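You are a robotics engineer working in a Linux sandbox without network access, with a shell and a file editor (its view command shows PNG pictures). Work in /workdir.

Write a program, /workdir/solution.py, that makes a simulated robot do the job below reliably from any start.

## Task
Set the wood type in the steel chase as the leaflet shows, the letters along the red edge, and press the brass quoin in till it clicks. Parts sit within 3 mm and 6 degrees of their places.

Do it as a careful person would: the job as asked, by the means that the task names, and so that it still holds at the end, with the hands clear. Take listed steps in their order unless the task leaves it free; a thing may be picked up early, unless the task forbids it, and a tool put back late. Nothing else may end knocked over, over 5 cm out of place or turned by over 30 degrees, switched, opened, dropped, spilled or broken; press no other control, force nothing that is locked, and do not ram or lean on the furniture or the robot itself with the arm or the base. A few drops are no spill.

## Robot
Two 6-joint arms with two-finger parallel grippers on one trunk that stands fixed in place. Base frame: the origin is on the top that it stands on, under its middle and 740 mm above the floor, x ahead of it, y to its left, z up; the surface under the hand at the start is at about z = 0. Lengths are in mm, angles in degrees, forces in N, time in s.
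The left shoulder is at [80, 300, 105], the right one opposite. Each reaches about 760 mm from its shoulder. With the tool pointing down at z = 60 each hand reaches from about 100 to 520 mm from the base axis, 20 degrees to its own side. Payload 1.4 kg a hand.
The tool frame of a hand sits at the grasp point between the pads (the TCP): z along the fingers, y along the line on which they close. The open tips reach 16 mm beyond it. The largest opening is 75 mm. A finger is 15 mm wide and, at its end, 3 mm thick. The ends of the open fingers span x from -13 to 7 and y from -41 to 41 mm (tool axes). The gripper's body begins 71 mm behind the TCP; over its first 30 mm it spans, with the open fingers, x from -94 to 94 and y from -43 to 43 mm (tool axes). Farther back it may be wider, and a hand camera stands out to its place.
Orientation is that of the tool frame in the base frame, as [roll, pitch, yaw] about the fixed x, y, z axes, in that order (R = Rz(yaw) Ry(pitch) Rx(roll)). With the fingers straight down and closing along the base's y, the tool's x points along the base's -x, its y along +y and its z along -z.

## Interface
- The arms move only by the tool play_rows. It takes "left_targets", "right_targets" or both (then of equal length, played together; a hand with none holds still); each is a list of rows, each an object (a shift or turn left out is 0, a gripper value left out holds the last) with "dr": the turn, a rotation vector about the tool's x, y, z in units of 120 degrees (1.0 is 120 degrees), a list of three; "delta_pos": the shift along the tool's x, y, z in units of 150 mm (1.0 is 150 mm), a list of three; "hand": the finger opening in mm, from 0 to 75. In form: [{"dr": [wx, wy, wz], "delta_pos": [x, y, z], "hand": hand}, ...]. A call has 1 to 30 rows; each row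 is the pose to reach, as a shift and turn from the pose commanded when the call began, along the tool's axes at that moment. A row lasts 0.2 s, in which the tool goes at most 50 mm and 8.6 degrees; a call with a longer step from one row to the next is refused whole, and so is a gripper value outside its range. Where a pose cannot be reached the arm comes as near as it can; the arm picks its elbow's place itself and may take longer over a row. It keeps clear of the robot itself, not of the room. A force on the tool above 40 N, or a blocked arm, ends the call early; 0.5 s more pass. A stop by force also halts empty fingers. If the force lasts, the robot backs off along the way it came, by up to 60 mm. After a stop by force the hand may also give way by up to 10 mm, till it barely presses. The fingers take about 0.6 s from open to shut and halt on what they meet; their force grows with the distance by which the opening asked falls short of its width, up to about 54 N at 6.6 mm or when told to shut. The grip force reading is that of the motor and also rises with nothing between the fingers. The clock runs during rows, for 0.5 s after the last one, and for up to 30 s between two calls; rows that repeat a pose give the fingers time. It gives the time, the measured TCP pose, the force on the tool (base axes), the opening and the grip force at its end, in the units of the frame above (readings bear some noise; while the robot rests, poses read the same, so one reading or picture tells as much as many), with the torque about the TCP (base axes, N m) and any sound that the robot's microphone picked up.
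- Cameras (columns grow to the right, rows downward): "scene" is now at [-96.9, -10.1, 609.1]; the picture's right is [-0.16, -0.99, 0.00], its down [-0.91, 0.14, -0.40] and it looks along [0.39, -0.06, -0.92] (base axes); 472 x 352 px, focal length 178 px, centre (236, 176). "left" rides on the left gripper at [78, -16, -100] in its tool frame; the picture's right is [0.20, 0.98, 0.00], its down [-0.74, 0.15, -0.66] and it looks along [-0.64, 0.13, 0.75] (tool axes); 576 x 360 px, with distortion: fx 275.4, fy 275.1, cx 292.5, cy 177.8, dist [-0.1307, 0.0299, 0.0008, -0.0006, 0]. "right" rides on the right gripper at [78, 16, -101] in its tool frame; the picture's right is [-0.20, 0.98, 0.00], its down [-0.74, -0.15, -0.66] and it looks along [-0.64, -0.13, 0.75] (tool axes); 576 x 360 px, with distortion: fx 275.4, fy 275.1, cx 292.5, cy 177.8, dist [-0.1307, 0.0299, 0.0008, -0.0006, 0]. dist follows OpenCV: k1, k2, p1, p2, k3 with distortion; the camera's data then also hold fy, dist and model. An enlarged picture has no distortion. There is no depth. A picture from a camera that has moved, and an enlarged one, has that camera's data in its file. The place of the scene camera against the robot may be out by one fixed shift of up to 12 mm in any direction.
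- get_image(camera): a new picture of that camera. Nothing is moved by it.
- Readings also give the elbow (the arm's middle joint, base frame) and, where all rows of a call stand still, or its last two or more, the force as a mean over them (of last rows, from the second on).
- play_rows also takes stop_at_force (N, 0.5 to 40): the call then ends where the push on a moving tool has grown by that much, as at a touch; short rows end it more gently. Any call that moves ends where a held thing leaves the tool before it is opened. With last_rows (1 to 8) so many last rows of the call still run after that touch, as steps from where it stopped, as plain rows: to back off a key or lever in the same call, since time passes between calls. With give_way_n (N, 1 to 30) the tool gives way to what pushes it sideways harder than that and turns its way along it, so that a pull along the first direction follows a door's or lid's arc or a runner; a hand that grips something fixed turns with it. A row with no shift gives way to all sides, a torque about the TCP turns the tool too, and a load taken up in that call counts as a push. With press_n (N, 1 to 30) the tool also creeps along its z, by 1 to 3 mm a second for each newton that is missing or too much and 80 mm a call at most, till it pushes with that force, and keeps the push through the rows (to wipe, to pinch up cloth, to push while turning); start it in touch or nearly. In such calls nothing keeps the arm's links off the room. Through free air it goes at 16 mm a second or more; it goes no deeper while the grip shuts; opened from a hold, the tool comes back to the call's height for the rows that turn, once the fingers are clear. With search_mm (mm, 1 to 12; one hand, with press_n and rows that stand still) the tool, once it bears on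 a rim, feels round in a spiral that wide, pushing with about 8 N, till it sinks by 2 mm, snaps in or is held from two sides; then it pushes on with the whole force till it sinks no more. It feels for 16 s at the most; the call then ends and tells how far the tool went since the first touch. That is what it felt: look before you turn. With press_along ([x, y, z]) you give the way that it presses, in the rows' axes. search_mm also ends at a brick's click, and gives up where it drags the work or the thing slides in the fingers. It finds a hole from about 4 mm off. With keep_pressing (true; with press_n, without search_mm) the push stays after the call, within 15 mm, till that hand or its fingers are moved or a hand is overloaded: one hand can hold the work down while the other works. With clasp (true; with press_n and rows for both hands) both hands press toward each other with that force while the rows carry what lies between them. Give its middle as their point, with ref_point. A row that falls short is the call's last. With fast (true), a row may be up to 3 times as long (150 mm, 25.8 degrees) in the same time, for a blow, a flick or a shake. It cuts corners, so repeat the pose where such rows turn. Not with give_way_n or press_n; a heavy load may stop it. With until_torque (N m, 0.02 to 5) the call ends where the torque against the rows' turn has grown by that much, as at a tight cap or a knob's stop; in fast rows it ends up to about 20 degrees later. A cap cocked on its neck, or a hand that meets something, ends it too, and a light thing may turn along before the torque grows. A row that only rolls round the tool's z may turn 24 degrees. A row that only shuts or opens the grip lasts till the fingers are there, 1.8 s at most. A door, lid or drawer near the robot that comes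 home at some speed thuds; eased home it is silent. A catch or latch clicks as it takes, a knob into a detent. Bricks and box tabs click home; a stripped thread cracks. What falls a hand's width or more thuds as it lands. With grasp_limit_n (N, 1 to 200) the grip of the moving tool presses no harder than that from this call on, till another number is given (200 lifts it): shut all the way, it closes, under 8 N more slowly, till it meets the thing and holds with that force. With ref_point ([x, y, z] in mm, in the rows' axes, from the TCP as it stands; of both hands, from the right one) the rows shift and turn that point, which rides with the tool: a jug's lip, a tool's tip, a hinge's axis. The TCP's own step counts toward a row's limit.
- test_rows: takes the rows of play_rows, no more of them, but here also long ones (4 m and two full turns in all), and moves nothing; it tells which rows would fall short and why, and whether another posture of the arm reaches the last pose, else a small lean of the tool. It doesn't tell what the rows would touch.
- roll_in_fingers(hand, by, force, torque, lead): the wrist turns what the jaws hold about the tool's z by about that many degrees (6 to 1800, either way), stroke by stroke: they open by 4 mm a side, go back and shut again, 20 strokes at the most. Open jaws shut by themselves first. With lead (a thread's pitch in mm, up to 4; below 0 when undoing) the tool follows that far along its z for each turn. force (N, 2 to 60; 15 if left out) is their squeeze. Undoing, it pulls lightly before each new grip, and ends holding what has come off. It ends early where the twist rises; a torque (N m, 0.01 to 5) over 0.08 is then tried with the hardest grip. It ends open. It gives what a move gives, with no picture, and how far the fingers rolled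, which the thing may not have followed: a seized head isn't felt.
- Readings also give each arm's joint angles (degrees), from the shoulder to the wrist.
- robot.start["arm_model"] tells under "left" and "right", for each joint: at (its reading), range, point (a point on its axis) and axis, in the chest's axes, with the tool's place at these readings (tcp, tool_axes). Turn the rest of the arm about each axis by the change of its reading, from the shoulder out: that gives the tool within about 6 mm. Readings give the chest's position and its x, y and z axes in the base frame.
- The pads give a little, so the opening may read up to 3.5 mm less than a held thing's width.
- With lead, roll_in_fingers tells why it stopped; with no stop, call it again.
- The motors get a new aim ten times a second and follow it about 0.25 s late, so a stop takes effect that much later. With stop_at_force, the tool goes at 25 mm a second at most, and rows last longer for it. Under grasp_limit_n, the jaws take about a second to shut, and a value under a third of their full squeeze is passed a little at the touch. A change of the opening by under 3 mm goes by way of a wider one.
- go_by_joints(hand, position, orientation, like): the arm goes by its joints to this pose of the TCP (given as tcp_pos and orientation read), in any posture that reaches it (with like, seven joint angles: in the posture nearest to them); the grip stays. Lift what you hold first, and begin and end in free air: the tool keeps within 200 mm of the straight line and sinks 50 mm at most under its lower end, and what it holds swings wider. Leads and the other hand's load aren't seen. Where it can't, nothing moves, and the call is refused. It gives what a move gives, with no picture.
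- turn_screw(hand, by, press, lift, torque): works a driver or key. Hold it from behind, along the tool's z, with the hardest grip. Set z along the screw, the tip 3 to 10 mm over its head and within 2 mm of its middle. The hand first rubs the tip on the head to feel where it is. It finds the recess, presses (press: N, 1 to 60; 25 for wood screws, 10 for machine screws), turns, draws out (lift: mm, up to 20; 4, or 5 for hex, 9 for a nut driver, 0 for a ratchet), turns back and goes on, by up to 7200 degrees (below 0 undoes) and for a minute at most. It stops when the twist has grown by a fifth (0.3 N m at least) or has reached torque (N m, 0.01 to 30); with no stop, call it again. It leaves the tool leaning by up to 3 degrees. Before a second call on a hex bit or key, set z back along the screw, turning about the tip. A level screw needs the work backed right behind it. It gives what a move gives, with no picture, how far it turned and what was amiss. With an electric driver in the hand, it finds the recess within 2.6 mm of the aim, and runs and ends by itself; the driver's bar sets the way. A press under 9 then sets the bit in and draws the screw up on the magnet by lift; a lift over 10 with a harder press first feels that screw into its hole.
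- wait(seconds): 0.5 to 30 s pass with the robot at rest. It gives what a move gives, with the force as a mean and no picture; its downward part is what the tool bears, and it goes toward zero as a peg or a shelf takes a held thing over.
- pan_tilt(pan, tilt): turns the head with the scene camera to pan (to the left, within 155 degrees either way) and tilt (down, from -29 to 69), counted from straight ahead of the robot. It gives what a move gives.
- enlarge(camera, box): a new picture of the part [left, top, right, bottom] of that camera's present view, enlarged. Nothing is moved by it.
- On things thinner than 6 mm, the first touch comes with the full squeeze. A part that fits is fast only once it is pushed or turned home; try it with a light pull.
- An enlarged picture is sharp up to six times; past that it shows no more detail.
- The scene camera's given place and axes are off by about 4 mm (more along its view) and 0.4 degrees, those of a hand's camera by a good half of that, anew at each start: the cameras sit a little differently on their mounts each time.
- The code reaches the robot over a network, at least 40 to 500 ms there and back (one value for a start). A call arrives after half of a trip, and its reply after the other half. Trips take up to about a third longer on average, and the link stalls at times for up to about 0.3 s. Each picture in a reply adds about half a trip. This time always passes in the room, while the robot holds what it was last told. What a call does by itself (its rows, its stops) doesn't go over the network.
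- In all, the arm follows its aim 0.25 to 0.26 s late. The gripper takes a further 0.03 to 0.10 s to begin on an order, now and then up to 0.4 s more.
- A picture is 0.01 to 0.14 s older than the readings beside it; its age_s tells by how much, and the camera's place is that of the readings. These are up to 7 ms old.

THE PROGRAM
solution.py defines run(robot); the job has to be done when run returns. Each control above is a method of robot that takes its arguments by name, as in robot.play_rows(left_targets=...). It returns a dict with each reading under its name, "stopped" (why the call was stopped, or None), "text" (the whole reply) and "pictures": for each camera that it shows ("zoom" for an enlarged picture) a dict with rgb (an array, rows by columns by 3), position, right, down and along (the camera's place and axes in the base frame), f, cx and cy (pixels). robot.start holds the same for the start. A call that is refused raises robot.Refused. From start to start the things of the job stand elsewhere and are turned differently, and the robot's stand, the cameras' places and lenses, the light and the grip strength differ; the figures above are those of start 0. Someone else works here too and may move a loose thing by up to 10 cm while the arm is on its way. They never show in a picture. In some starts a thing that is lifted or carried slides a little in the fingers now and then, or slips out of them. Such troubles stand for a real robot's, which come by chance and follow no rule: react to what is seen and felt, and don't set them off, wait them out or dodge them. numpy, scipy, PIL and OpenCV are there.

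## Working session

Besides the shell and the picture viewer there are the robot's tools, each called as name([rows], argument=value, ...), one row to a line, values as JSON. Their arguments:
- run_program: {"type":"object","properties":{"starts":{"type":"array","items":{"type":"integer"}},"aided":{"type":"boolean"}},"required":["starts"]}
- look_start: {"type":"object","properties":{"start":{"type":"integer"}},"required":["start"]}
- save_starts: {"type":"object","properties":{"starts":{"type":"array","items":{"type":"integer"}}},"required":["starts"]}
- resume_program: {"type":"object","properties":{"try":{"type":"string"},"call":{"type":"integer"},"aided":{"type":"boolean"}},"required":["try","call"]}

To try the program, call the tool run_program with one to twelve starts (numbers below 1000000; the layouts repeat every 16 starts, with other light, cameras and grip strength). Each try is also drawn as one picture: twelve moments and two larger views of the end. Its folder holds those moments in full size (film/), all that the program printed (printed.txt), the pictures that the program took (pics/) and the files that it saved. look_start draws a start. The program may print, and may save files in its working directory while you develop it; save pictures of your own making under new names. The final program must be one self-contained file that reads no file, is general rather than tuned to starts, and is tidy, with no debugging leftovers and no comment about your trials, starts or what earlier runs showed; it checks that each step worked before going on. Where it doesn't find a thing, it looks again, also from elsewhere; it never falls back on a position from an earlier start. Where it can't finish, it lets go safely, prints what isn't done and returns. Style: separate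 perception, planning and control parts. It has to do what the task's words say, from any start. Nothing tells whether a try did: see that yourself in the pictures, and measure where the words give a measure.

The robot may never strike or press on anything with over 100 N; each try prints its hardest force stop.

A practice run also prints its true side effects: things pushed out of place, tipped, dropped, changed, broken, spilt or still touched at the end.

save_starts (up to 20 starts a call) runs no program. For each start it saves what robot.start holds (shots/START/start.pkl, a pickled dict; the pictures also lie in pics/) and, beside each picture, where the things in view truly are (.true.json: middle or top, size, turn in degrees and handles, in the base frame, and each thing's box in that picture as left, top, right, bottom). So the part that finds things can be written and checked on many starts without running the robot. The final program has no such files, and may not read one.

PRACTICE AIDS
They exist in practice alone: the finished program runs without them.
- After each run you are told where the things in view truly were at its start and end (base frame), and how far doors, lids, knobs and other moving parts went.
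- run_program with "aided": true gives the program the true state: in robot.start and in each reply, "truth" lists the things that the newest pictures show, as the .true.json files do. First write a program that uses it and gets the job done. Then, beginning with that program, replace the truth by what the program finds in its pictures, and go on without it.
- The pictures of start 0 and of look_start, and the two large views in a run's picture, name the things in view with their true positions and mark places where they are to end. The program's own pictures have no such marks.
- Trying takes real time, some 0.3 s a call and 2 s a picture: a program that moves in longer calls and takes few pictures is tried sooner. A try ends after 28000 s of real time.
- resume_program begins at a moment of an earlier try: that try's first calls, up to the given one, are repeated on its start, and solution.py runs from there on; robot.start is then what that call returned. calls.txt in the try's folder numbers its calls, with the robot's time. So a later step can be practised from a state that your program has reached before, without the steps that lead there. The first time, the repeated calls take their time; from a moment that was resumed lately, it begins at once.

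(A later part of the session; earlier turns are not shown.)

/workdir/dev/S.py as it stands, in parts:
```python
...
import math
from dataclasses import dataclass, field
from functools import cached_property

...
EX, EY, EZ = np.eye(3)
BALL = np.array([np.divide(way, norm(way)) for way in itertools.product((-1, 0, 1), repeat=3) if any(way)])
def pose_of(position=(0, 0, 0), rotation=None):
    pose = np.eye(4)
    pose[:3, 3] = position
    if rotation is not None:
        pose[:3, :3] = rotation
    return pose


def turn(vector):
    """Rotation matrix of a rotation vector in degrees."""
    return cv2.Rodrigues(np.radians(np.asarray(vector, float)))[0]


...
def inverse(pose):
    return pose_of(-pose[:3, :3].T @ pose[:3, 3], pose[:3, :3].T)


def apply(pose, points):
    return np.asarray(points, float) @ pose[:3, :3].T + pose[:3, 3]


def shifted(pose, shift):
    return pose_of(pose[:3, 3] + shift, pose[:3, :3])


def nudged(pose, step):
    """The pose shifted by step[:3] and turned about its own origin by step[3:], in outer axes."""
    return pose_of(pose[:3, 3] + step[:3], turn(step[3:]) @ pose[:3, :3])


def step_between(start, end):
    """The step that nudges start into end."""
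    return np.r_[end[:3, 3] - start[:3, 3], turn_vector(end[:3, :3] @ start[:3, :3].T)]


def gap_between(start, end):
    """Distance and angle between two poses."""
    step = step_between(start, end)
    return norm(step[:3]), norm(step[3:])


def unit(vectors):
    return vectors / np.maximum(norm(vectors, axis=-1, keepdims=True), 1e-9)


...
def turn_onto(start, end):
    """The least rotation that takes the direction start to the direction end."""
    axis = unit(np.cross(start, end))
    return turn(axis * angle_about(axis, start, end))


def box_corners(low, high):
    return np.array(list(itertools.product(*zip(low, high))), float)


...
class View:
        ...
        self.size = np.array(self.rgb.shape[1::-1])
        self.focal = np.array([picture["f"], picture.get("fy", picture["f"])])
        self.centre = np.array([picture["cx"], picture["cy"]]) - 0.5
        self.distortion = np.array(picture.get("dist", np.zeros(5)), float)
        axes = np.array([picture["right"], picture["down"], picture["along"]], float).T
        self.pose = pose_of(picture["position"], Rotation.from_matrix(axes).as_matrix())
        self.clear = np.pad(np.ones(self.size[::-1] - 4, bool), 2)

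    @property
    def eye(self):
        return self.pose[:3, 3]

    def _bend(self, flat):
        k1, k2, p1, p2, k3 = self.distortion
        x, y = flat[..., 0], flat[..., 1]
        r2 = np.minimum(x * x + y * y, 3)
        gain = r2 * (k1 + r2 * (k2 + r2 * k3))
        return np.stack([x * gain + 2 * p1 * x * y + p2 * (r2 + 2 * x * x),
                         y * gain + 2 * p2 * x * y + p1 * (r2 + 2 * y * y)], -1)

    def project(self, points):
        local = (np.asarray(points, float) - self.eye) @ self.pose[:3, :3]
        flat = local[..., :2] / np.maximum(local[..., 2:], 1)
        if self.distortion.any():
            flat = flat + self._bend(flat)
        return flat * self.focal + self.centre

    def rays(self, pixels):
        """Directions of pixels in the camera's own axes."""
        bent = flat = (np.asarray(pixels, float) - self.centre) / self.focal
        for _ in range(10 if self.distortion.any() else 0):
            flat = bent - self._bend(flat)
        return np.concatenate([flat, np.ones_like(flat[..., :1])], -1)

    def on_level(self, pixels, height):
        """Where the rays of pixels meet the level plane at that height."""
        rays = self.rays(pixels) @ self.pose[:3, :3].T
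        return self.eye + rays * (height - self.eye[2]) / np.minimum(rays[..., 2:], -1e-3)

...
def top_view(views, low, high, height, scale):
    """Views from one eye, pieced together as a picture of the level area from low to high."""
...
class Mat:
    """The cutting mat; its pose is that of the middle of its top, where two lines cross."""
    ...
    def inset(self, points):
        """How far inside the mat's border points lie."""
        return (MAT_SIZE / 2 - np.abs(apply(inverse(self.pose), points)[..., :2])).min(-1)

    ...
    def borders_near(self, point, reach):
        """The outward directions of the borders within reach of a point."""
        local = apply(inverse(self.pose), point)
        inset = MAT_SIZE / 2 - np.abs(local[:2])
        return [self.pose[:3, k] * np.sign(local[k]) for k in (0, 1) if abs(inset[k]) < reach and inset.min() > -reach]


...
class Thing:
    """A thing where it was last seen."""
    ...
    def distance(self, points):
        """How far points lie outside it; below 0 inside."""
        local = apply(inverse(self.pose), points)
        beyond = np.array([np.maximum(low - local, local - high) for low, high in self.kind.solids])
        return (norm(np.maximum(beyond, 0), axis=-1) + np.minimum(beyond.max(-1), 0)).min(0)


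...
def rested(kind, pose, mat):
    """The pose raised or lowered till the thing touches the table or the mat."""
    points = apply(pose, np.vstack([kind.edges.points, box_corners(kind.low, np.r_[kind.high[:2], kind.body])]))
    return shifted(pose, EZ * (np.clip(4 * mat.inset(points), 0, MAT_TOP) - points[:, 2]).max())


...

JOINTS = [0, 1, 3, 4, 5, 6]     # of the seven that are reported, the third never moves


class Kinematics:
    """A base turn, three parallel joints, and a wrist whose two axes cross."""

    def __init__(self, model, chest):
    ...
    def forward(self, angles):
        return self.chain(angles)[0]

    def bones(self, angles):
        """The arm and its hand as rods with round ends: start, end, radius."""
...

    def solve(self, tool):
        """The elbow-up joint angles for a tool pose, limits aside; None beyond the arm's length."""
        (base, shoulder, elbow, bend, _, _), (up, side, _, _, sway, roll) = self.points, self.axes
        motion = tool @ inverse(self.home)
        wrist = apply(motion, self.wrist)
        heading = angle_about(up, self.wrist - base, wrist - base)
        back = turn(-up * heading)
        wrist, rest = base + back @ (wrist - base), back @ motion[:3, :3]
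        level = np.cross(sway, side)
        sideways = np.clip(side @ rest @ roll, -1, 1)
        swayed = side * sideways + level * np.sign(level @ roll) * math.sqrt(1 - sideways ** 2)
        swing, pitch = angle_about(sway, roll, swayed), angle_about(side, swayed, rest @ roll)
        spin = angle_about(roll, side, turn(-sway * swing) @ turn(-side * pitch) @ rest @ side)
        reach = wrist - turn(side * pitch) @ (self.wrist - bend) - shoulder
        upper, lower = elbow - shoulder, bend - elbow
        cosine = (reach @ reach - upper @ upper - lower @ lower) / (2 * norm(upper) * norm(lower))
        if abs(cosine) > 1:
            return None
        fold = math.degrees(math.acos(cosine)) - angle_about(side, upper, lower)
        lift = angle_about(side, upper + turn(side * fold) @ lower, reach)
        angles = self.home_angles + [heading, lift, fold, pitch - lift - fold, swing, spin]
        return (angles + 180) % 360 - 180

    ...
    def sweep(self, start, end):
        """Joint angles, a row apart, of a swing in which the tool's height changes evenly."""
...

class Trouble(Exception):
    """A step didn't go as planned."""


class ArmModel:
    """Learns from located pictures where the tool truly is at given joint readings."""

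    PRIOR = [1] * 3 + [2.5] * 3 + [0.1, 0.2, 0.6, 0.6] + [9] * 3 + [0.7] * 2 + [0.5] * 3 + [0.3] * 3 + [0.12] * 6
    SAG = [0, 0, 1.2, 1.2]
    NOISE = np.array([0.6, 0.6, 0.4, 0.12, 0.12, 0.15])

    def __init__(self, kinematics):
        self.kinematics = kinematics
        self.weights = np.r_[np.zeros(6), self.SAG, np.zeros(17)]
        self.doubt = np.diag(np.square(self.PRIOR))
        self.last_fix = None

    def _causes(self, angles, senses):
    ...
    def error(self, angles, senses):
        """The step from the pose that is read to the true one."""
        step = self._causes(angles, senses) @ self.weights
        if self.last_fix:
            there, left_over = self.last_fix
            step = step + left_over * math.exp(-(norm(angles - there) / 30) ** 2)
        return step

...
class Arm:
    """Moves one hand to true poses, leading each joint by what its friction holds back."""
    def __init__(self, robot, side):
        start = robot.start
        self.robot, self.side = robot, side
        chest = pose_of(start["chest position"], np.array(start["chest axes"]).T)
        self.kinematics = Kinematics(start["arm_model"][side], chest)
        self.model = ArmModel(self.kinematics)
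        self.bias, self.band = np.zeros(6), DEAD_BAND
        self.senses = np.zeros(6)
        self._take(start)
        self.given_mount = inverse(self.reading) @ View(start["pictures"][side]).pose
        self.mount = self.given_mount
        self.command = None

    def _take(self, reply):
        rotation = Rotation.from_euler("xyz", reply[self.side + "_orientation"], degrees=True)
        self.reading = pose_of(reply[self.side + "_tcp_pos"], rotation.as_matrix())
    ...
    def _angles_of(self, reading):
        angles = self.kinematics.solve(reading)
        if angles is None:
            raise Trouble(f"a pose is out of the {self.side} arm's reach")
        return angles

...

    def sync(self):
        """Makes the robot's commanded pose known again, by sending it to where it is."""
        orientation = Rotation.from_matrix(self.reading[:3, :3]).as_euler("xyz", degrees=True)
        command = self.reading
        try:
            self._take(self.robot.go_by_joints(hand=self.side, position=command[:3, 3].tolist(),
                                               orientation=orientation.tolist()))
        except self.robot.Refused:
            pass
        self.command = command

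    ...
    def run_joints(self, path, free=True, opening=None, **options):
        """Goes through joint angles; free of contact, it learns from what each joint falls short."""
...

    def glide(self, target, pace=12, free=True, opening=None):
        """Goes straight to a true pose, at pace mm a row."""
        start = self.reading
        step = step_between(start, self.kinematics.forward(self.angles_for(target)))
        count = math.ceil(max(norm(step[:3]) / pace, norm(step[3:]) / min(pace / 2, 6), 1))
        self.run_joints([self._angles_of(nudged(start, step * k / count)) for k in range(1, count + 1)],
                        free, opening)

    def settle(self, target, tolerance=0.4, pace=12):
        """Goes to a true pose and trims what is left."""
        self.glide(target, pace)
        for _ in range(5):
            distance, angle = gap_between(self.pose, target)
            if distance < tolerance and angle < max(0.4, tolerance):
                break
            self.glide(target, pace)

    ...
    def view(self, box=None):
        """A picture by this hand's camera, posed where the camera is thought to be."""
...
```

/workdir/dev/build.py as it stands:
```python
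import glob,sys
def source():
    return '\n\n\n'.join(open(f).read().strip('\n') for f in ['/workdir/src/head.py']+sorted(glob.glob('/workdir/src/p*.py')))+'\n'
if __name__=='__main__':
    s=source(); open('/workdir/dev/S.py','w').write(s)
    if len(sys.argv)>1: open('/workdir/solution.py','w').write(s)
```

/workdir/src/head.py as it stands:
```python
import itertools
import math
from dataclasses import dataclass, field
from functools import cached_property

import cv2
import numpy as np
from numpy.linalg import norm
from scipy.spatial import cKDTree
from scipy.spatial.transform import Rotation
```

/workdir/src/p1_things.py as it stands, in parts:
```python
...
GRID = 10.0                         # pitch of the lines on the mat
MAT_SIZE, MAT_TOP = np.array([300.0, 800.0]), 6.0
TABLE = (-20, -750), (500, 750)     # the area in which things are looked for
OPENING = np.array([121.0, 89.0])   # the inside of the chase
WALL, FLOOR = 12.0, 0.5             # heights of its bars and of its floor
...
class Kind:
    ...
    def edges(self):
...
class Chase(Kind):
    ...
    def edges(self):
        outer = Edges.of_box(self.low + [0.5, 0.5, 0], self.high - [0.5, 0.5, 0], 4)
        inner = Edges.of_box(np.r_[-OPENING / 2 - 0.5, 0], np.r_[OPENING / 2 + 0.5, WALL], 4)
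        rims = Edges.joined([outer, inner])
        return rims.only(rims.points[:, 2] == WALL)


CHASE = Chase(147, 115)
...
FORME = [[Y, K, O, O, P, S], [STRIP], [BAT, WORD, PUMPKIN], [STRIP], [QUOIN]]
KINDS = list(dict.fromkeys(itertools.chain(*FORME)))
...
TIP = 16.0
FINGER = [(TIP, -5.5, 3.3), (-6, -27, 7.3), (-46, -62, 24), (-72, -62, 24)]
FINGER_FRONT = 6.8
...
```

```bash
cd /workdir; cat > src/p4_scene.py <<'E'
@dataclass
class Scene:
    """All that is known of the table."""
    mat: Mat
    chase: Thing = None
    loose: list = field(default_factory=list)       # parts that lie about
    placed: list = field(default_factory=list)      # parts that are set, in the forme's order

    @property
    def things(self):
        return [self.chase, *self.loose, *self.placed] if self.chase else self.loose

    def around(self, thing):
        return [other for other in self.things if other is not thing]


def anchor(view, scene, expected, doubt):
    """Shifts a located view by whole grid cells till the scene shows where it is known to be, weighed
    against the expected place of its eye and that one's covariance. Tells whether it is beyond doubt."""
    cells, scale = 5, 0.5
    middle = view.on_level(view.size * [0.5, 0.35], MAT_TOP)[:2].clip(view.eye[:2] - 200, view.eye[:2] + 200)
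    top = top_view([view], middle - 160, middle + 160, MAT_TOP, scale)
    step = round(GRID * scale)
    drawn = np.full(top.size[::-1] + 2 * cells * step, -1, np.float32)
    outlines = [(apply(scene.mat.pose, box_corners([*-MAT_SIZE / 2, 0], [*MAT_SIZE / 2, 0])), 1)]
    for points, value in outlines + [(thing.corners, -1) for thing in scene.things]:
        pixels = np.round(top.project(points)).astype(np.int32) + cells * step
        cv2.fillConvexPoly(drawn, cv2.convexHull(pixels), value)
    seen = np.float32(np.where(top.blue, 1, -1) * top.clear)
    agreement = cv2.matchTemplate(drawn, seen, cv2.TM_CCORR)[::step, ::step].ravel()
    shifts = GRID * np.array(list(itertools.product(range(cells, -cells - 1, -1), repeat=2))) @ scene.mat.pose[:3, :2].T
    misses = (view.eye + shifts - expected)[:, :2]
    surprise = ((misses @ np.linalg.inv(doubt)) * misses).sum(1)
    merits = agreement / 25 - 4 * np.log1p(surprise / 4)
    view.pose = shifted(view.pose, shifts[merits.argmax()])
    return np.diff(np.sort(merits)[-2:])[0] > 4
E
cat > src/p6_plans.py <<'E'
# ======================================================================================
# Planning: where the arms may go, and how each part gets to its place
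# ======================================================================================

CARRY = 46          # height of a carried part's underside over the table
HOVER = 45          # how far back from a grasp the hand stops to look
STEEPEST = 38       # the most that the hand leans near the table
SET_TIPS = 13       # height of the fingertips on a part that is to be set: they clear the chase


@dataclass
class Slot:
    """A place in the forme; its pose is in the chase's frame."""
    kind: Kind
    row: int
    pose: np.ndarray
    ends_row: bool


def forme_slots():
    slots, far = [], OPENING[1] / 2
    for index, row in enumerate(FORME):
        left = -OPENING[0] / 2
        for count, kind in enumerate(row, 1):
            slots.append(Slot(kind, index, pose_of([left + kind.width / 2, far - kind.depth / 2, FLOOR]), count == len(row)))
            left += kind.width
        far -= row[0].depth
    return slots


@dataclass
class Grasp:
    """A hold on a part: the tool's pose in the part's frame, and the width between the fingers."""
    arm: "Arm"
    pose: np.ndarray
    width: float
    opening: float = 0.0    # of the fingers on their way in and out
    cost: float = 0.0


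@dataclass
class Move:
    """A grasp, and where the part is put down for another one; None where it goes into the chase."""
    grasp: Grasp
    rest: np.ndarray
    cost: float


@lru_cache
def hand_points(opening):
    """Points all over the fingers and the underside of the hand."""
    points = [np.array(list(itertools.product(np.linspace(-94, 94, 16), np.linspace(-48, 48, 9), [-71, -125])))]
    levels, backs, thicks = np.array(FINGER[::-1]).T
    for z in np.r_[np.arange(TIP, -20, -4), -28, -37, -46, -60]:
        back, thick = np.interp(z, levels, backs), np.interp(z, levels, thicks)
        xs = np.linspace(back, FINGER_FRONT, round((FINGER_FRONT - back) / 6) + 1)
        ys = np.outer([1, -1], [opening / 2, opening / 2 + thick]).ravel()
        points.append(np.array(list(itertools.product(xs, ys, [z]))))
    return np.vstack(points)


def lean_of(tool):
    return math.degrees(math.acos(np.clip(-tool[2, 2], -1, 1)))


def backed(tool, distance):
    return shifted(tool, -distance * tool[:3, 2])


class Space:
    """A map of how high things stand, widened by margins."""

    LOW, SHAPE, CELL = np.array([-300, -900]), (600, 900), 2.0
    MARGINS = (2, 6, 12)

    def __init__(self, scene, arms, without=None):
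        self.scene, self.arms = scene, arms
        heights = np.zeros(self.SHAPE, np.float32)
        solids = [apply(scene.mat.pose, box_corners([*-MAT_SIZE / 2, 0], [*MAT_SIZE / 2, 0]))]
        solids += [apply(thing.pose, box_corners(*solid)) for thing in scene.around(without) for solid in thing.kind.solids]
        solids += [box_corners(*solid) for solid in STAND]
        for points in sorted(solids, key=lambda points: points[:, 2].max()):
            cells = np.round(16 * (points[:, 1::-1] - self.LOW[::-1]) / self.CELL).astype(np.int32)
            cv2.fillConvexPoly(heights, cv2.convexHull(cells), points[:, 2].max(), shift=4)
        x = self.LOW[0] + self.CELL * np.arange(self.SHAPE[0])
        foot = scene.mat.pose[0, 3] + MAT_SIZE[0] / 2 + LEAFLET_GAP
        heights = np.maximum(heights, np.float32((x - foot) * LEAFLET_SLOPE)[:, None])
        self.maps = [cv2.dilate(heights, cv2.getStructuringElement(cv2.MORPH_ELLIPSE, (margin + 1,) * 2)) + min(margin, 7)
                     for margin in self.MARGINS]

    def margin(self, points):
        """The widest of the margins that all these points keep; 0 for none."""
        rows, columns = np.clip(np.round((points[:, :2] - self.LOW) / self.CELL), 0, np.subtract(self.SHAPE, 1)).astype(int).T
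        kept = [margin for margin, heights in zip(self.MARGINS, self.maps) if (points[:, 2] > heights[rows, columns]).all()]
        return max(kept, default=0)

    def pose_cost(self, arm, tool, opening, carried=None):
        """How awkward a pose of the tool is; infinite where it can't be taken."""
        if arm.kinematics.room(arm.kinematics.solve(tool)) < -8:
            return math.inf
        hand = hand_points(round(opening))
        if carried is not None:
            hand = np.vstack([hand, carried])
        margin = self.margin(apply(tool, hand))
        if not margin:
            return math.inf
        angles = arm.solve(tool)
        room = arm.kinematics.room(angles)
        if room < 3:
            return math.inf
        own = apply(arm.kinematics.forward(angles), hand) - arm.kinematics.points[0] * [1, 1, 0]
        to_base = norm(own[own[:, 2] < 170, :2], axis=1).min(initial=999) - BASE_RADIUS
        balls = arm.kinematics.balls(angles)
        links = apply(tool @ inverse(arm.kinematics.forward(angles)), balls[balls[:, 4] > 0, :3])
        skin = (links[:, None] + BALL * balls[balls[:, 4] > 0, 3, None, None]).reshape(-1, 3)
        others = np.vstack([other.kinematics.balls(other.park_angles) for other in self.arms if other is not arm])
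        to_other = (norm(balls[:, None, :3] - others[:, :3], axis=2) - balls[:, None, 3] - others[:, 3]).min()
        if to_base < 6 or to_other < 10 or not self.margin(skin):
            return math.inf
        reach = norm(tool[:2, 3] - arm.kinematics.points[0, :2])
        return (3 / margin + 6 / room + 6 / to_base + (lean_of(tool) / 40) ** 2 + (max(reach - 400, 0) / 110) ** 2)

    def route(self, arm, target, opening, carried=None):
        """Joint angles along a free way to a pose: straight, over the top, or drawn in to the base."""
        start, end = arm.angles, arm.angles_for(target)
        ends = arm.pose, target
        base = arm.kinematics.points[0]

        def drawn_in(tool, height):
            heading = unit((tool[:3, 3] - base) * [1, 1, 0])
            upright = turn_onto(tool[:3, 2], -EZ) @ tool[:3, :3]
            return pose_of(base * [1, 1, 0] + 270 * heading + height * EZ, upright)

        detours = [[], *([shifted(tool, EZ * rise) for tool in ends] for rise in (25, 60)),
                   [drawn_in(ends[0], 110)], [drawn_in(ends[1], 110)], [drawn_in(tool, 110) for tool in ends],
                   [shifted(ends[0], EZ * 40), *(drawn_in(tool, 150) for tool in ends), shifted(ends[1], EZ * 40)]]
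        for limit in (2.5, math.inf):
            for detour in detours:
                stops = [start, *map(arm.solve, detour), end]
                if any(arm.kinematics.room(angles) < 1 for angles in stops[1:-1]):
                    continue
                path = [angles for a, b in zip(stops, stops[1:]) for angles in arm.kinematics.sweep(a, b)]
                costs = [self.pose_cost(arm, arm.pose_at(angles), opening, carried) for angles in path]
                if max(costs[1:], default=0) < min(limit + max(costs[0], costs[-1]), math.inf):
                    return path
        raise Trouble(f"the {arm.side} arm has no free way")


def tool_axes(closing, approach):
    return np.array([np.cross(closing, approach), closing, approach]).T


def setting_grasps(arm, kind):
    """The holds by which an arm sets a part: across its depth, with the fingers clear of its left neighbour."""
    facing = 1 if arm.side == "right" else -1
    if kind.is_block:
        offset = max((13.5 if facing > 0 else 8) - kind.width / 2, 0)
    else:
        offset = 10 * facing        # so that the hand's camera sees one end
    pose = pose_of([offset, 0, SET_TIPS + TIP], tool_axes(-EY * facing, -EZ))
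    poses = [pose, pose_of(rotation=turn(EZ * 180)) @ pose] if kind.reversible else [pose]
    return [Grasp(arm, pose, kind.depth) for pose in poses]


def moving_grasps(arm, part):
    """Holds about a part's middle, across either of its level sides, with the hand upright or leaning."""
    kind = part.kind
    upward = np.abs(part.pose[2, :3]).argmax()
    down = -np.eye(3)[upward] * np.sign(part.pose[2, upward])
    sizes = kind.high - kind.low
    for axis, sign, lean in itertools.product(range(3), (1, -1), (0, -20, 20, -STEEPEST, STEEPEST)):
        if axis != upward and sizes[axis] < 60:
            closing = sign * np.eye(3)[axis]
            approach = turn(closing * lean) @ down
            tips = EZ * (kind.height if axis == 2 else kind.body) / 2 - approach * (1 + abs(lean) / 15)
            if not kind.is_block:
                tips = tips + 10 * np.cross(closing, down)
            yield Grasp(arm, pose_of(tips - TIP * approach, tool_axes(closing, approach)), sizes[axis])


def put_down_pose(kind, rest, grasp, mat):
    """How a part is held as it is let go to fall into a pose of rest; None where it wouldn't."""
    tool = rest @ grasp
    excess = lean_of(tool) - STEEPEST
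    if excess > 18:
        return None
    if excess > 0:
        rest = nudged(rest, np.r_[0, 0, 0, unit(np.cross(tool[:3, 2], -EZ)) * excess])
    return rested(kind, rest, mat)


class Planner:
    """Finds the fewest moves that bring a part to its slot."""

    def __init__(self, scene, arms, part, slot, barred=()):
        self.scene, self.arms, self.part, self.kind = scene, arms, part, part.kind
        self.space, self.barred = Space(scene, arms, part), barred
        self.setters = {}
        for arm in arms:
            tool = scene.chase.pose @ slot.pose @ setting_grasps(arm, self.kind)[0].pose
            cost = self.space.pose_cost(arm, shifted(tool, EZ * 40), self.kind.depth)
            if cost < math.inf:
                self.setters[arm] = 1.5 * cost
        self.onward = {}

    def priced(self, grasp, pose):
        """The grasp with its opening and cost for a part at this pose."""
        tool, best = pose @ grasp.pose, replace(grasp, cost=math.inf)
        if lean_of(tool) > STEEPEST + 8 or any(arm is grasp.arm and np.less(gap_between(tool, failed), (12, 12)).all()
                                               for arm, failed in self.barred):
            return best
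        for room, penalty in ((12, 0), (6, 1)):
            opening = grasp.width + room
            if best.cost > penalty + 1.5:
                cost = self.space.pose_cost(grasp.arm, tool, opening) + penalty
                if cost < best.cost:
                    best = replace(grasp, opening=opening, cost=cost)
        if best.cost < math.inf:
            best.cost += 0.3 * self.space.pose_cost(grasp.arm, backed(tool, HOVER), best.opening)
        return best

    def direct(self, pose):
        moves = [Move(grasp, None, grasp.cost + cost) for arm, cost in self.setters.items()
                 for grasp in (self.priced(grasp, pose) for grasp in setting_grasps(arm, self.kind))]
        return min(moves, key=lambda move: move.cost, default=Move(None, None, math.inf))

    @cached_property
    def spots(self):
        """Free places on the mat, the handy ones first."""
        cells = np.array(list(itertools.product(range(-110, 111, 20), range(-360, 361, 20), [0])))
        cells = apply(self.scene.mat.pose, cells)
        radius = norm(self.kind.high[:2])
        free = np.min([thing.distance(cells + 8 * EZ) for thing in self.scene.around(self.part)], 0)
        free = np.minimum(free, self.scene.mat.inset(cells) + 15) - radius
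        merit = np.minimum(free, 55) - 0.12 * norm(cells - self.scene.chase.middle, axis=1) - 0.05 * norm(cells - self.part.middle, axis=1)
        spots = []
        for index in np.argsort(-merit):
            if free[index] > (12 if self.kind.is_block else -35) and all(norm(cells[index] - spot) > 55 for spot in spots):
                spots.append(cells[index])
        return spots[:14]

    def rests(self, upright):
        """Poses of rest at the free places."""
        sides = [np.eye(3)] + ([] if upright else [turn(90 * axis) for axis in (EX, -EX, EY, -EY)[:4 if self.kind.is_block else 2]])
        for spot, side, yaw in itertools.product(self.spots, sides, range(0, 360, 30)):
            rotation = turn(EZ * yaw) @ side
            lowest = (rotation[2] * np.array([self.kind.low, self.kind.high])).min(0).sum()
            yield pose_of(spot - rotation @ self.kind.middle * [1, 1, 0] - EZ * lowest, rotation)

    def best(self, pose, relays):
        """The cheapest first move of those that set the part after so many puttings down."""
        if not relays:
            return self.direct(pose)
        grasps = [self.priced(grasp, pose) for arm in self.arms for grasp in moving_grasps(arm, Thing(self.kind, pose))]
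        grasps = sorted((grasp for grasp in grasps if grasp.cost < math.inf), key=lambda grasp: grasp.cost)
        best, tried = Move(None, None, math.inf), 0
        for index, rest in enumerate(self.rests(relays == 1) if grasps else ()):
            fitting = [grasp for grasp in grasps if lean_of(rest @ grasp.pose) < STEEPEST + 18]
            tried += best.cost < math.inf
            if tried > (60 if pose is self.part.pose and relays == 1 else 0):
                break
            if not fitting or self.space.margin(shifted_up(Thing(self.kind, rest))) < 6:
                continue
            for grasp in fitting:
                if grasp.cost + self.onward.get((index, relays), 0) + 0.5 > best.cost:
                    break
                held = put_down_pose(self.kind, rest, grasp.pose, self.scene.mat)
                cost = grasp.cost + self.priced(grasp, held).cost
                if cost < best.cost:
                    if (index, relays) not in self.onward:
                        self.onward[index, relays] = self.best(rest, relays - 1).cost
                    cost += self.onward[index, relays]
                    if cost < best.cost:
                        best = Move(grasp, rest, cost)
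        return best

    def next_move(self):
        best = Move(None, None, math.inf)
        for relays in range(4 if self.setters else 0):
            if best.cost > 5 * relays + 2 and (relays < 2 or best.cost == math.inf):
                move = self.best(self.part.pose, relays)
                move.cost += 3 * relays
                best = min(best, move, key=lambda move: move.cost)
        if best.cost == math.inf:
            raise Trouble(f"no arm can take hold of the {self.kind.name}")
        return best


def shifted_up(thing):
    """Points all over a thing, raised so that the mat itself is no obstacle to them."""
    return apply(thing.pose, thing.kind.edges.points) + 8 * EZ
E
python3 - <<'E'
p='/workdir/src/head.py'; s=open(p).read()
s=s.replace('import dataclass, field','import dataclass, field, replace').replace('import cached_property','import cached_property, lru_cache'); open(p,'w').write(s)
p='/workdir/src/p1_things.py'; s=open(p).read()
s=s.replace('''OPENING = np''','''LEAFLET_GAP, LEAFLET_SLOPE = 18, 2.8    # the leaflet stands behind the mat and leans back
STAND = [((-60, -55, 0), (62, 55, 60)), ((-60, -35, 0), (42, 35, 700)),     # the camera's pole
         ((20, 195, 0), (100, 405, 4)), ((20, -405, 0), (100, -195, 4))]    # the arms' base plates
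BASE_RADIUS = 48
OPENING = np''',1); open(p,'w').write(s)
p='/workdir/src/p5_kinematics.py'; s=open(p).read()
s=s.replace('''    def solve(self, tool):''','''    def balls(self, angles):
        """The same as a string of balls: centre, radius, and whether it is one of the outer links."""
        return np.array([[*(start + (end - start) * share), radius, 3 <= index <= 6]
                         for index, (start, end, radius) in enumerate(self.bones(angles))
                         for share in np.linspace(0, 1, int(norm(end - start) / 45) + 2)])

    def solve(self, tool):'''); 
s=s.replace('''JOINTS = [0, 1, 3, 4, 5, 6]     # of the seven that are reported, the third never moves
''','''JOINTS = [0, 1, 3, 4, 5, 6]     # of the seven that are reported, the third never moves


class Trouble(Exception):
    """A step didn't go as planned."""
''')
open(p,'w').write(s)
p='/workdir/src/p7_arm.py'; s=open(p).read()
s=s.replace('''class Trouble(Exception):
    """A step didn't go as planned."""


''','')
s=s.replace('''[9] * 3 + [0.7] * 2''','''[13] * 3 + [0.7] * 2''')
s=s.replace('''    SAG = [0, 0, 1.2, 1.2]
''','''    SAG, PLAY = [0, 0, 1.2, 1.2], [-0.1, 0, 0, 0, -0.05, -0.1]
''').replace("np.r_[np.zeros(6), self.SAG, np.zeros(17)]","np.r_[np.zeros(6), self.SAG, np.zeros(11), self.PLAY]")
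a=s.index('    @property\n    def pose(self):'); b=s.index('    def sync(self):')
s=s[:a]+'''    @property
    def pose(self):
        """Where the tool truly is, as well as is known."""
        return nudged(self.reading, self.model.error(self.angles, self.senses))

    def pose_at(self, angles):
        return nudged(self.kinematics.forward(angles), self.model.error(angles, self.senses))

    def solve(self, target, rounds=1):
        """The joint readings at which the tool truly is at the target; None out of reach."""
        angles = self.kinematics.solve(target)
        for _ in range(rounds):
            if angles is not None:
                angles = self.kinematics.solve(nudged(target, -self.model.error(angles, self.senses)))
        return angles

    def angles_for(self, target):
        angles = self.solve(target, 3)
        if angles is None:
            raise Trouble(f"a pose is out of the {self.side} arm's reach")
        return angles

'''+s[b:]
a=s.index('    def glide(self'); b=s.index('    def settle(self')
s=s[:a]+'''    def glide(self, *targets, pace=12, free=True, opening=None):
        """Goes in straight lines through true poses, at pace mm a row."""
        start, path = self.reading, []
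        for target in targets:
            end = self.kinematics.forward(self.angles_for(target))
            step = step_between(start, end)
            count = math.ceil(max(norm(step[:3]) / pace, norm(step[3:]) / min(pace / 2, 6), 1))
            path += [self._angles_of(nudged(start, step * k / count)) for k in range(1, count + 1)]
            start = end
        self.run_joints(path, free, opening)

'''+s[b:]
s=s.replace("self.glide(target, pace)","self.glide(target, pace=pace)")
s=s.replace('''        self.command = None
''','''        self.command = None
        self.park_angles = self.angles
        self.held = None        # the part in the hand, with its pose in the tool's frame
''')
open(p,'w').write(s)
E
python3 dev/build.py
cat > dev/truth.py <<'E'
from S import *
import S as M_
def things(r):
    T=r['truth']; return T['things'] if isinstance(T,dict) else T
def kind_of(t):
    n=t['name']
    for k in KINDS:
        if (len(k.name)==1 and f' {k.name.lower()} ' in n) or (len(k.name)>1 and k.name in n): return k
def true_scene(T):
    b=[t for t in T if 'board' in t['name']][0]; sc=Scene(Mat(pose_of([315,b['centre'][1],6])))
    for t in T:
        k=CHASE if 'chase' in t['name'] else kind_of(t)
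        if not k: continue
        R=turn(EZ*t['yaw']); c=np.array(t['centre'],float)
        if t['tilt']>2:
            o=sc.mat.borders_near(c,80)
            if o: R=turn(np.cross(EZ,o[0])*t['tilt'])@R
        th=Thing(k,pose_of(c-R@EZ*k.height/2,R),1)
        if k is CHASE: sc.chase=th
        else: th.pose=rested(k,th.pose,sc.mat); sc.loose.append(th)
    return sc
E
cd dev; cat > t23.py <<'E'
import pickle,json,glob,time,sys
from truth import *
from xl import down
np.set_printoptions(suppress=True,linewidth=160,precision=1)
class R: pass
for s in map(int,sys.argv[1:]):
    r=R(); r.start=pickle.load(open(f'/workdir/shots/{s}/start.pkl','rb')); T={}
    for f in glob.glob(f'/workdir/shots/{s}/pics/*.true.json'):
        t=json.load(open(f)); t=t['things'] if isinstance(t,dict) else t
        for x in t: T[tuple(x['centre'])]=x
    sc=true_scene(list(T.values())); A=[Arm(r,h) for h in ('left','right')]; y0=sc.mat.pose[1,3]
    for a,sg in zip(A,(1,-1)):
        H=sg*30*(sg*y0>50); a.park_angles=a.solve(pose_of([60+190*np.cos(np.radians(H)),sg*300+190*np.sin(np.radians(H)),170],down(180+H)))
    out=[]; t0=time.time()
    for slot in forme_slots():
        P=[p for p in sc.loose if p.kind is slot.kind]
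        if not P: out.append(slot.kind.name+':unseen'); continue
        p=P[0]; txt=slot.kind.name+':'
        for _ in range(4):
            try: m=Planner(sc,A,p,slot).next_move()
            except Trouble as e: txt+=f'FAIL{p.middle}'; break
            txt+=f"{m.grasp.arm.side[0].upper()}{lean_of(p.pose@m.grasp.pose):.0f}({m.cost:.1f})"
            if m.rest is None: break
            p.pose=m.rest
        sc.loose.remove(p); out.append(txt)
    print(s,y0,f'{time.time()-t0:.0f}s',' '.join(out))
E
python3 t23.py 0 1 2 3 4 5 6 7 8 9 10 11 12 13 14 15
```

```text
0 -105.0 5s Y:R0(6.1)R0(1.5) K:L0(6.0)R0(1.7) O:FAIL[ 151. -305.   10.] O:R38(9.4)R0(1.6) P:R29(8.8)R0(1.5) S:R20(6.2)R0(1.5) strip:L20(6.5)R0(1.7) bat:R0(1.5) word:L0(6.0)R0(1.7) pumpkin:R0(5.8)R0(1.5) strip:R0(1.5) quoin:R0(1.6)
1 -205.0 2s Y:R0(1.5) K:R18(2.3) O:R0(1.5) O:R0(1.5) P:R0(1.5) S:R0(5.9)R0(1.5) strip:R0(2.4) bat:R0(1.5) word:L0(6.0)R0(1.5) pumpkin:R0(1.7) strip:R0(1.6) quoin:R12(1.7)
2 -5.0 5s Y:R0(6.6)R0(2.3) K:L0(1.7) O:L13(6.3)L0(1.7) O:L0(2.1) P:L0(6.5)L0(2.1) S:R0(1.7) strip:L0(1.7) bat:L0(6.1)L0(1.5) word:R20(7.0)R0(1.6) pumpkin:R20(6.4)R0(1.5) strip:R34(8.6)R0(1.5) quoin:L0(1.6)
3 -5.0 3s Y:R0(6.5)R0(2.2) K:L0(6.0)L0(1.6) O:R0(1.7) O:L0(2.1) P:L16(3.0) S:R0(1.6) strip:L0(1.7) bat:R0(1.9) word:L0(1.6) pumpkin:R14(6.4)R0(1.5) strip:R18(7.5)R0(1.5) quoin:L0(1.8)
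4 95.0 4s Y:L0(2.3) K:R20(7.1)L0(1.6) O:L16(6.0)L0(1.5) O:unseen P:L0(1.9) S:L0(6.2)L0(1.6) strip:L0(1.5) bat:R0(6.0)L0(1.7) word:L20(6.2)L0(1.5) pumpkin:R0(6.2)L0(1.6) strip:L0(1.5) quoin:L0(1.5)
5 -5.0 3s Y:R0(2.4) K:L0(5.9)L0(1.6) O:R0(1.8) O:L0(3.3) P:L15(2.7) S:R0(5.8)R0(1.5) strip:L0(1.6) bat:R0(1.8) word:L20(6.5)L0(1.7) pumpkin:R0(1.8) strip:L20(6.4)L0(1.6) quoin:L0(1.8)
6 -105.0 4s Y:unseen K:L0(5.8)R0(1.6) O:R20(6.7)R0(1.6) O:unseen P:R0(5.9)R0(1.5) S:R0(1.7) strip:R0(2.8) bat:R0(5.8)R0(1.5) word:L9(5.9)R0(1.6) pumpkin:FAIL[ 157.4 -297.    14.8] strip:R0(1.5) quoin:L20(8.1)R0(2.2)
7 195.0 3s Y:R0(6.0)L0(1.5) K:L0(5.8)L0(1.5) O:L0(1.7) O:L0(1.5) P:unseen S:R0(6.0)L0(1.5) strip:L20(6.2)L0(1.5) bat:L20(6.5)L0(1.5) word:L0(1.5) pumpkin:L0(1.5) strip:R0(5.9)L0(1.5) quoin:L0(1.6)
8 195.0 4s Y:L0(1.5) K:L0(5.7)L0(1.5) O:R20(6.8)L0(1.5) O:L0(2.9) P:L0(5.8)L0(1.5) S:unseen strip:L0(1.6) bat:L11(6.0)L0(1.5) word:L0(1.6) pumpkin:L20(7.8)L0(1.5) strip:R0(5.9)L0(1.5) quoin:L0(1.5)
9 -55.0 3s Y:unseen K:L0(2.0) O:R0(1.9) O:L0(6.3)R0(2.0) P:L0(6.1)R0(1.8) S:R38(17.3)L38(10.4)R0(1.5) strip:L0(2.1) bat:R0(1.6) word:L10(6.6)L0(2.1) pumpkin:R0(1.5) strip:R0(1.5) quoin:L34(8.8)L0(1.7)
10 -205.0 3s Y:R0(1.5) K:L38(9.2)R0(1.5) O:R0(1.5) O:R0(1.8) P:L0(5.8)R0(1.5) S:R0(6.1)R0(1.5) strip:L20(6.2)R0(1.5) bat:R0(5.8)R0(1.5) word:R0(1.7) pumpkin:unseen strip:R0(1.6) quoin:L0(6.0)R0(1.6)
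11 -105.0 5s Y:R0(6.1)R0(1.5) K:R0(1.5) O:R20(6.7)R0(1.5) O:R0(1.6) P:L0(5.8)R0(1.5) S:unseen strip:L0(5.8)R0(1.5) bat:R0(1.7) word:L0(5.9)R0(1.6) pumpkin:R0(1.5) strip:R0(1.5) quoin:L0(6.8)R0(2.0)
12 -105.0 6s Y:R0(5.9)R0(1.5) K:R20(7.3)R0(1.5) O:L20(6.7)R0(1.5) O:R0(2.4) P:L0(5.8)R0(1.5) S:R0(1.7) strip:L0(6.3)R0(1.6) bat:R0(5.9)R0(1.5) word:L0(5.8)R0(1.5) pumpkin:R0(5.8)R0(1.5) strip:R0(1.5) quoin:L0(7.0)R0(2.6)
13 -5.0 4s Y:L0(5.9)L0(1.5) K:L0(5.9)L0(1.6) O:R0(1.9) O:L0(1.9) P:R20(6.6)R0(1.5) S:R20(6.3)R0(1.5) strip:FAIL[ 31. 152.   9.] bat:L20(6.9)L0(1.5) word:L20(6.4)L0(1.6) pumpkin:R0(1.6) strip:R0(1.6) quoin:L0(1.6)
14 -205.0 2s Y:R0(1.7) K:L19(8.2)R0(1.5) O:R20(6.2)R0(1.5) O:R0(1.5) P:R0(5.8)R0(1.5) S:R0(1.5) strip:R0(2.5) bat:R0(1.5) word:R0(1.6) pumpkin:R0(1.5) strip:R0(1.5) quoin:L4(5.9)R0(1.6)
15 -5.0 3s Y:R0(2.6) K:L22(6.6)L0(1.6) O:L0(1.7) O:L0(2.1) P:L0(2.3) S:R20(7.0)R0(1.6) strip:L0(1.6) bat:L20(6.6)L0(1.5) word:L20(7.5)L0(1.6) pumpkin:R0(1.9) strip:R0(1.6) quoin:L0(1.6)
```

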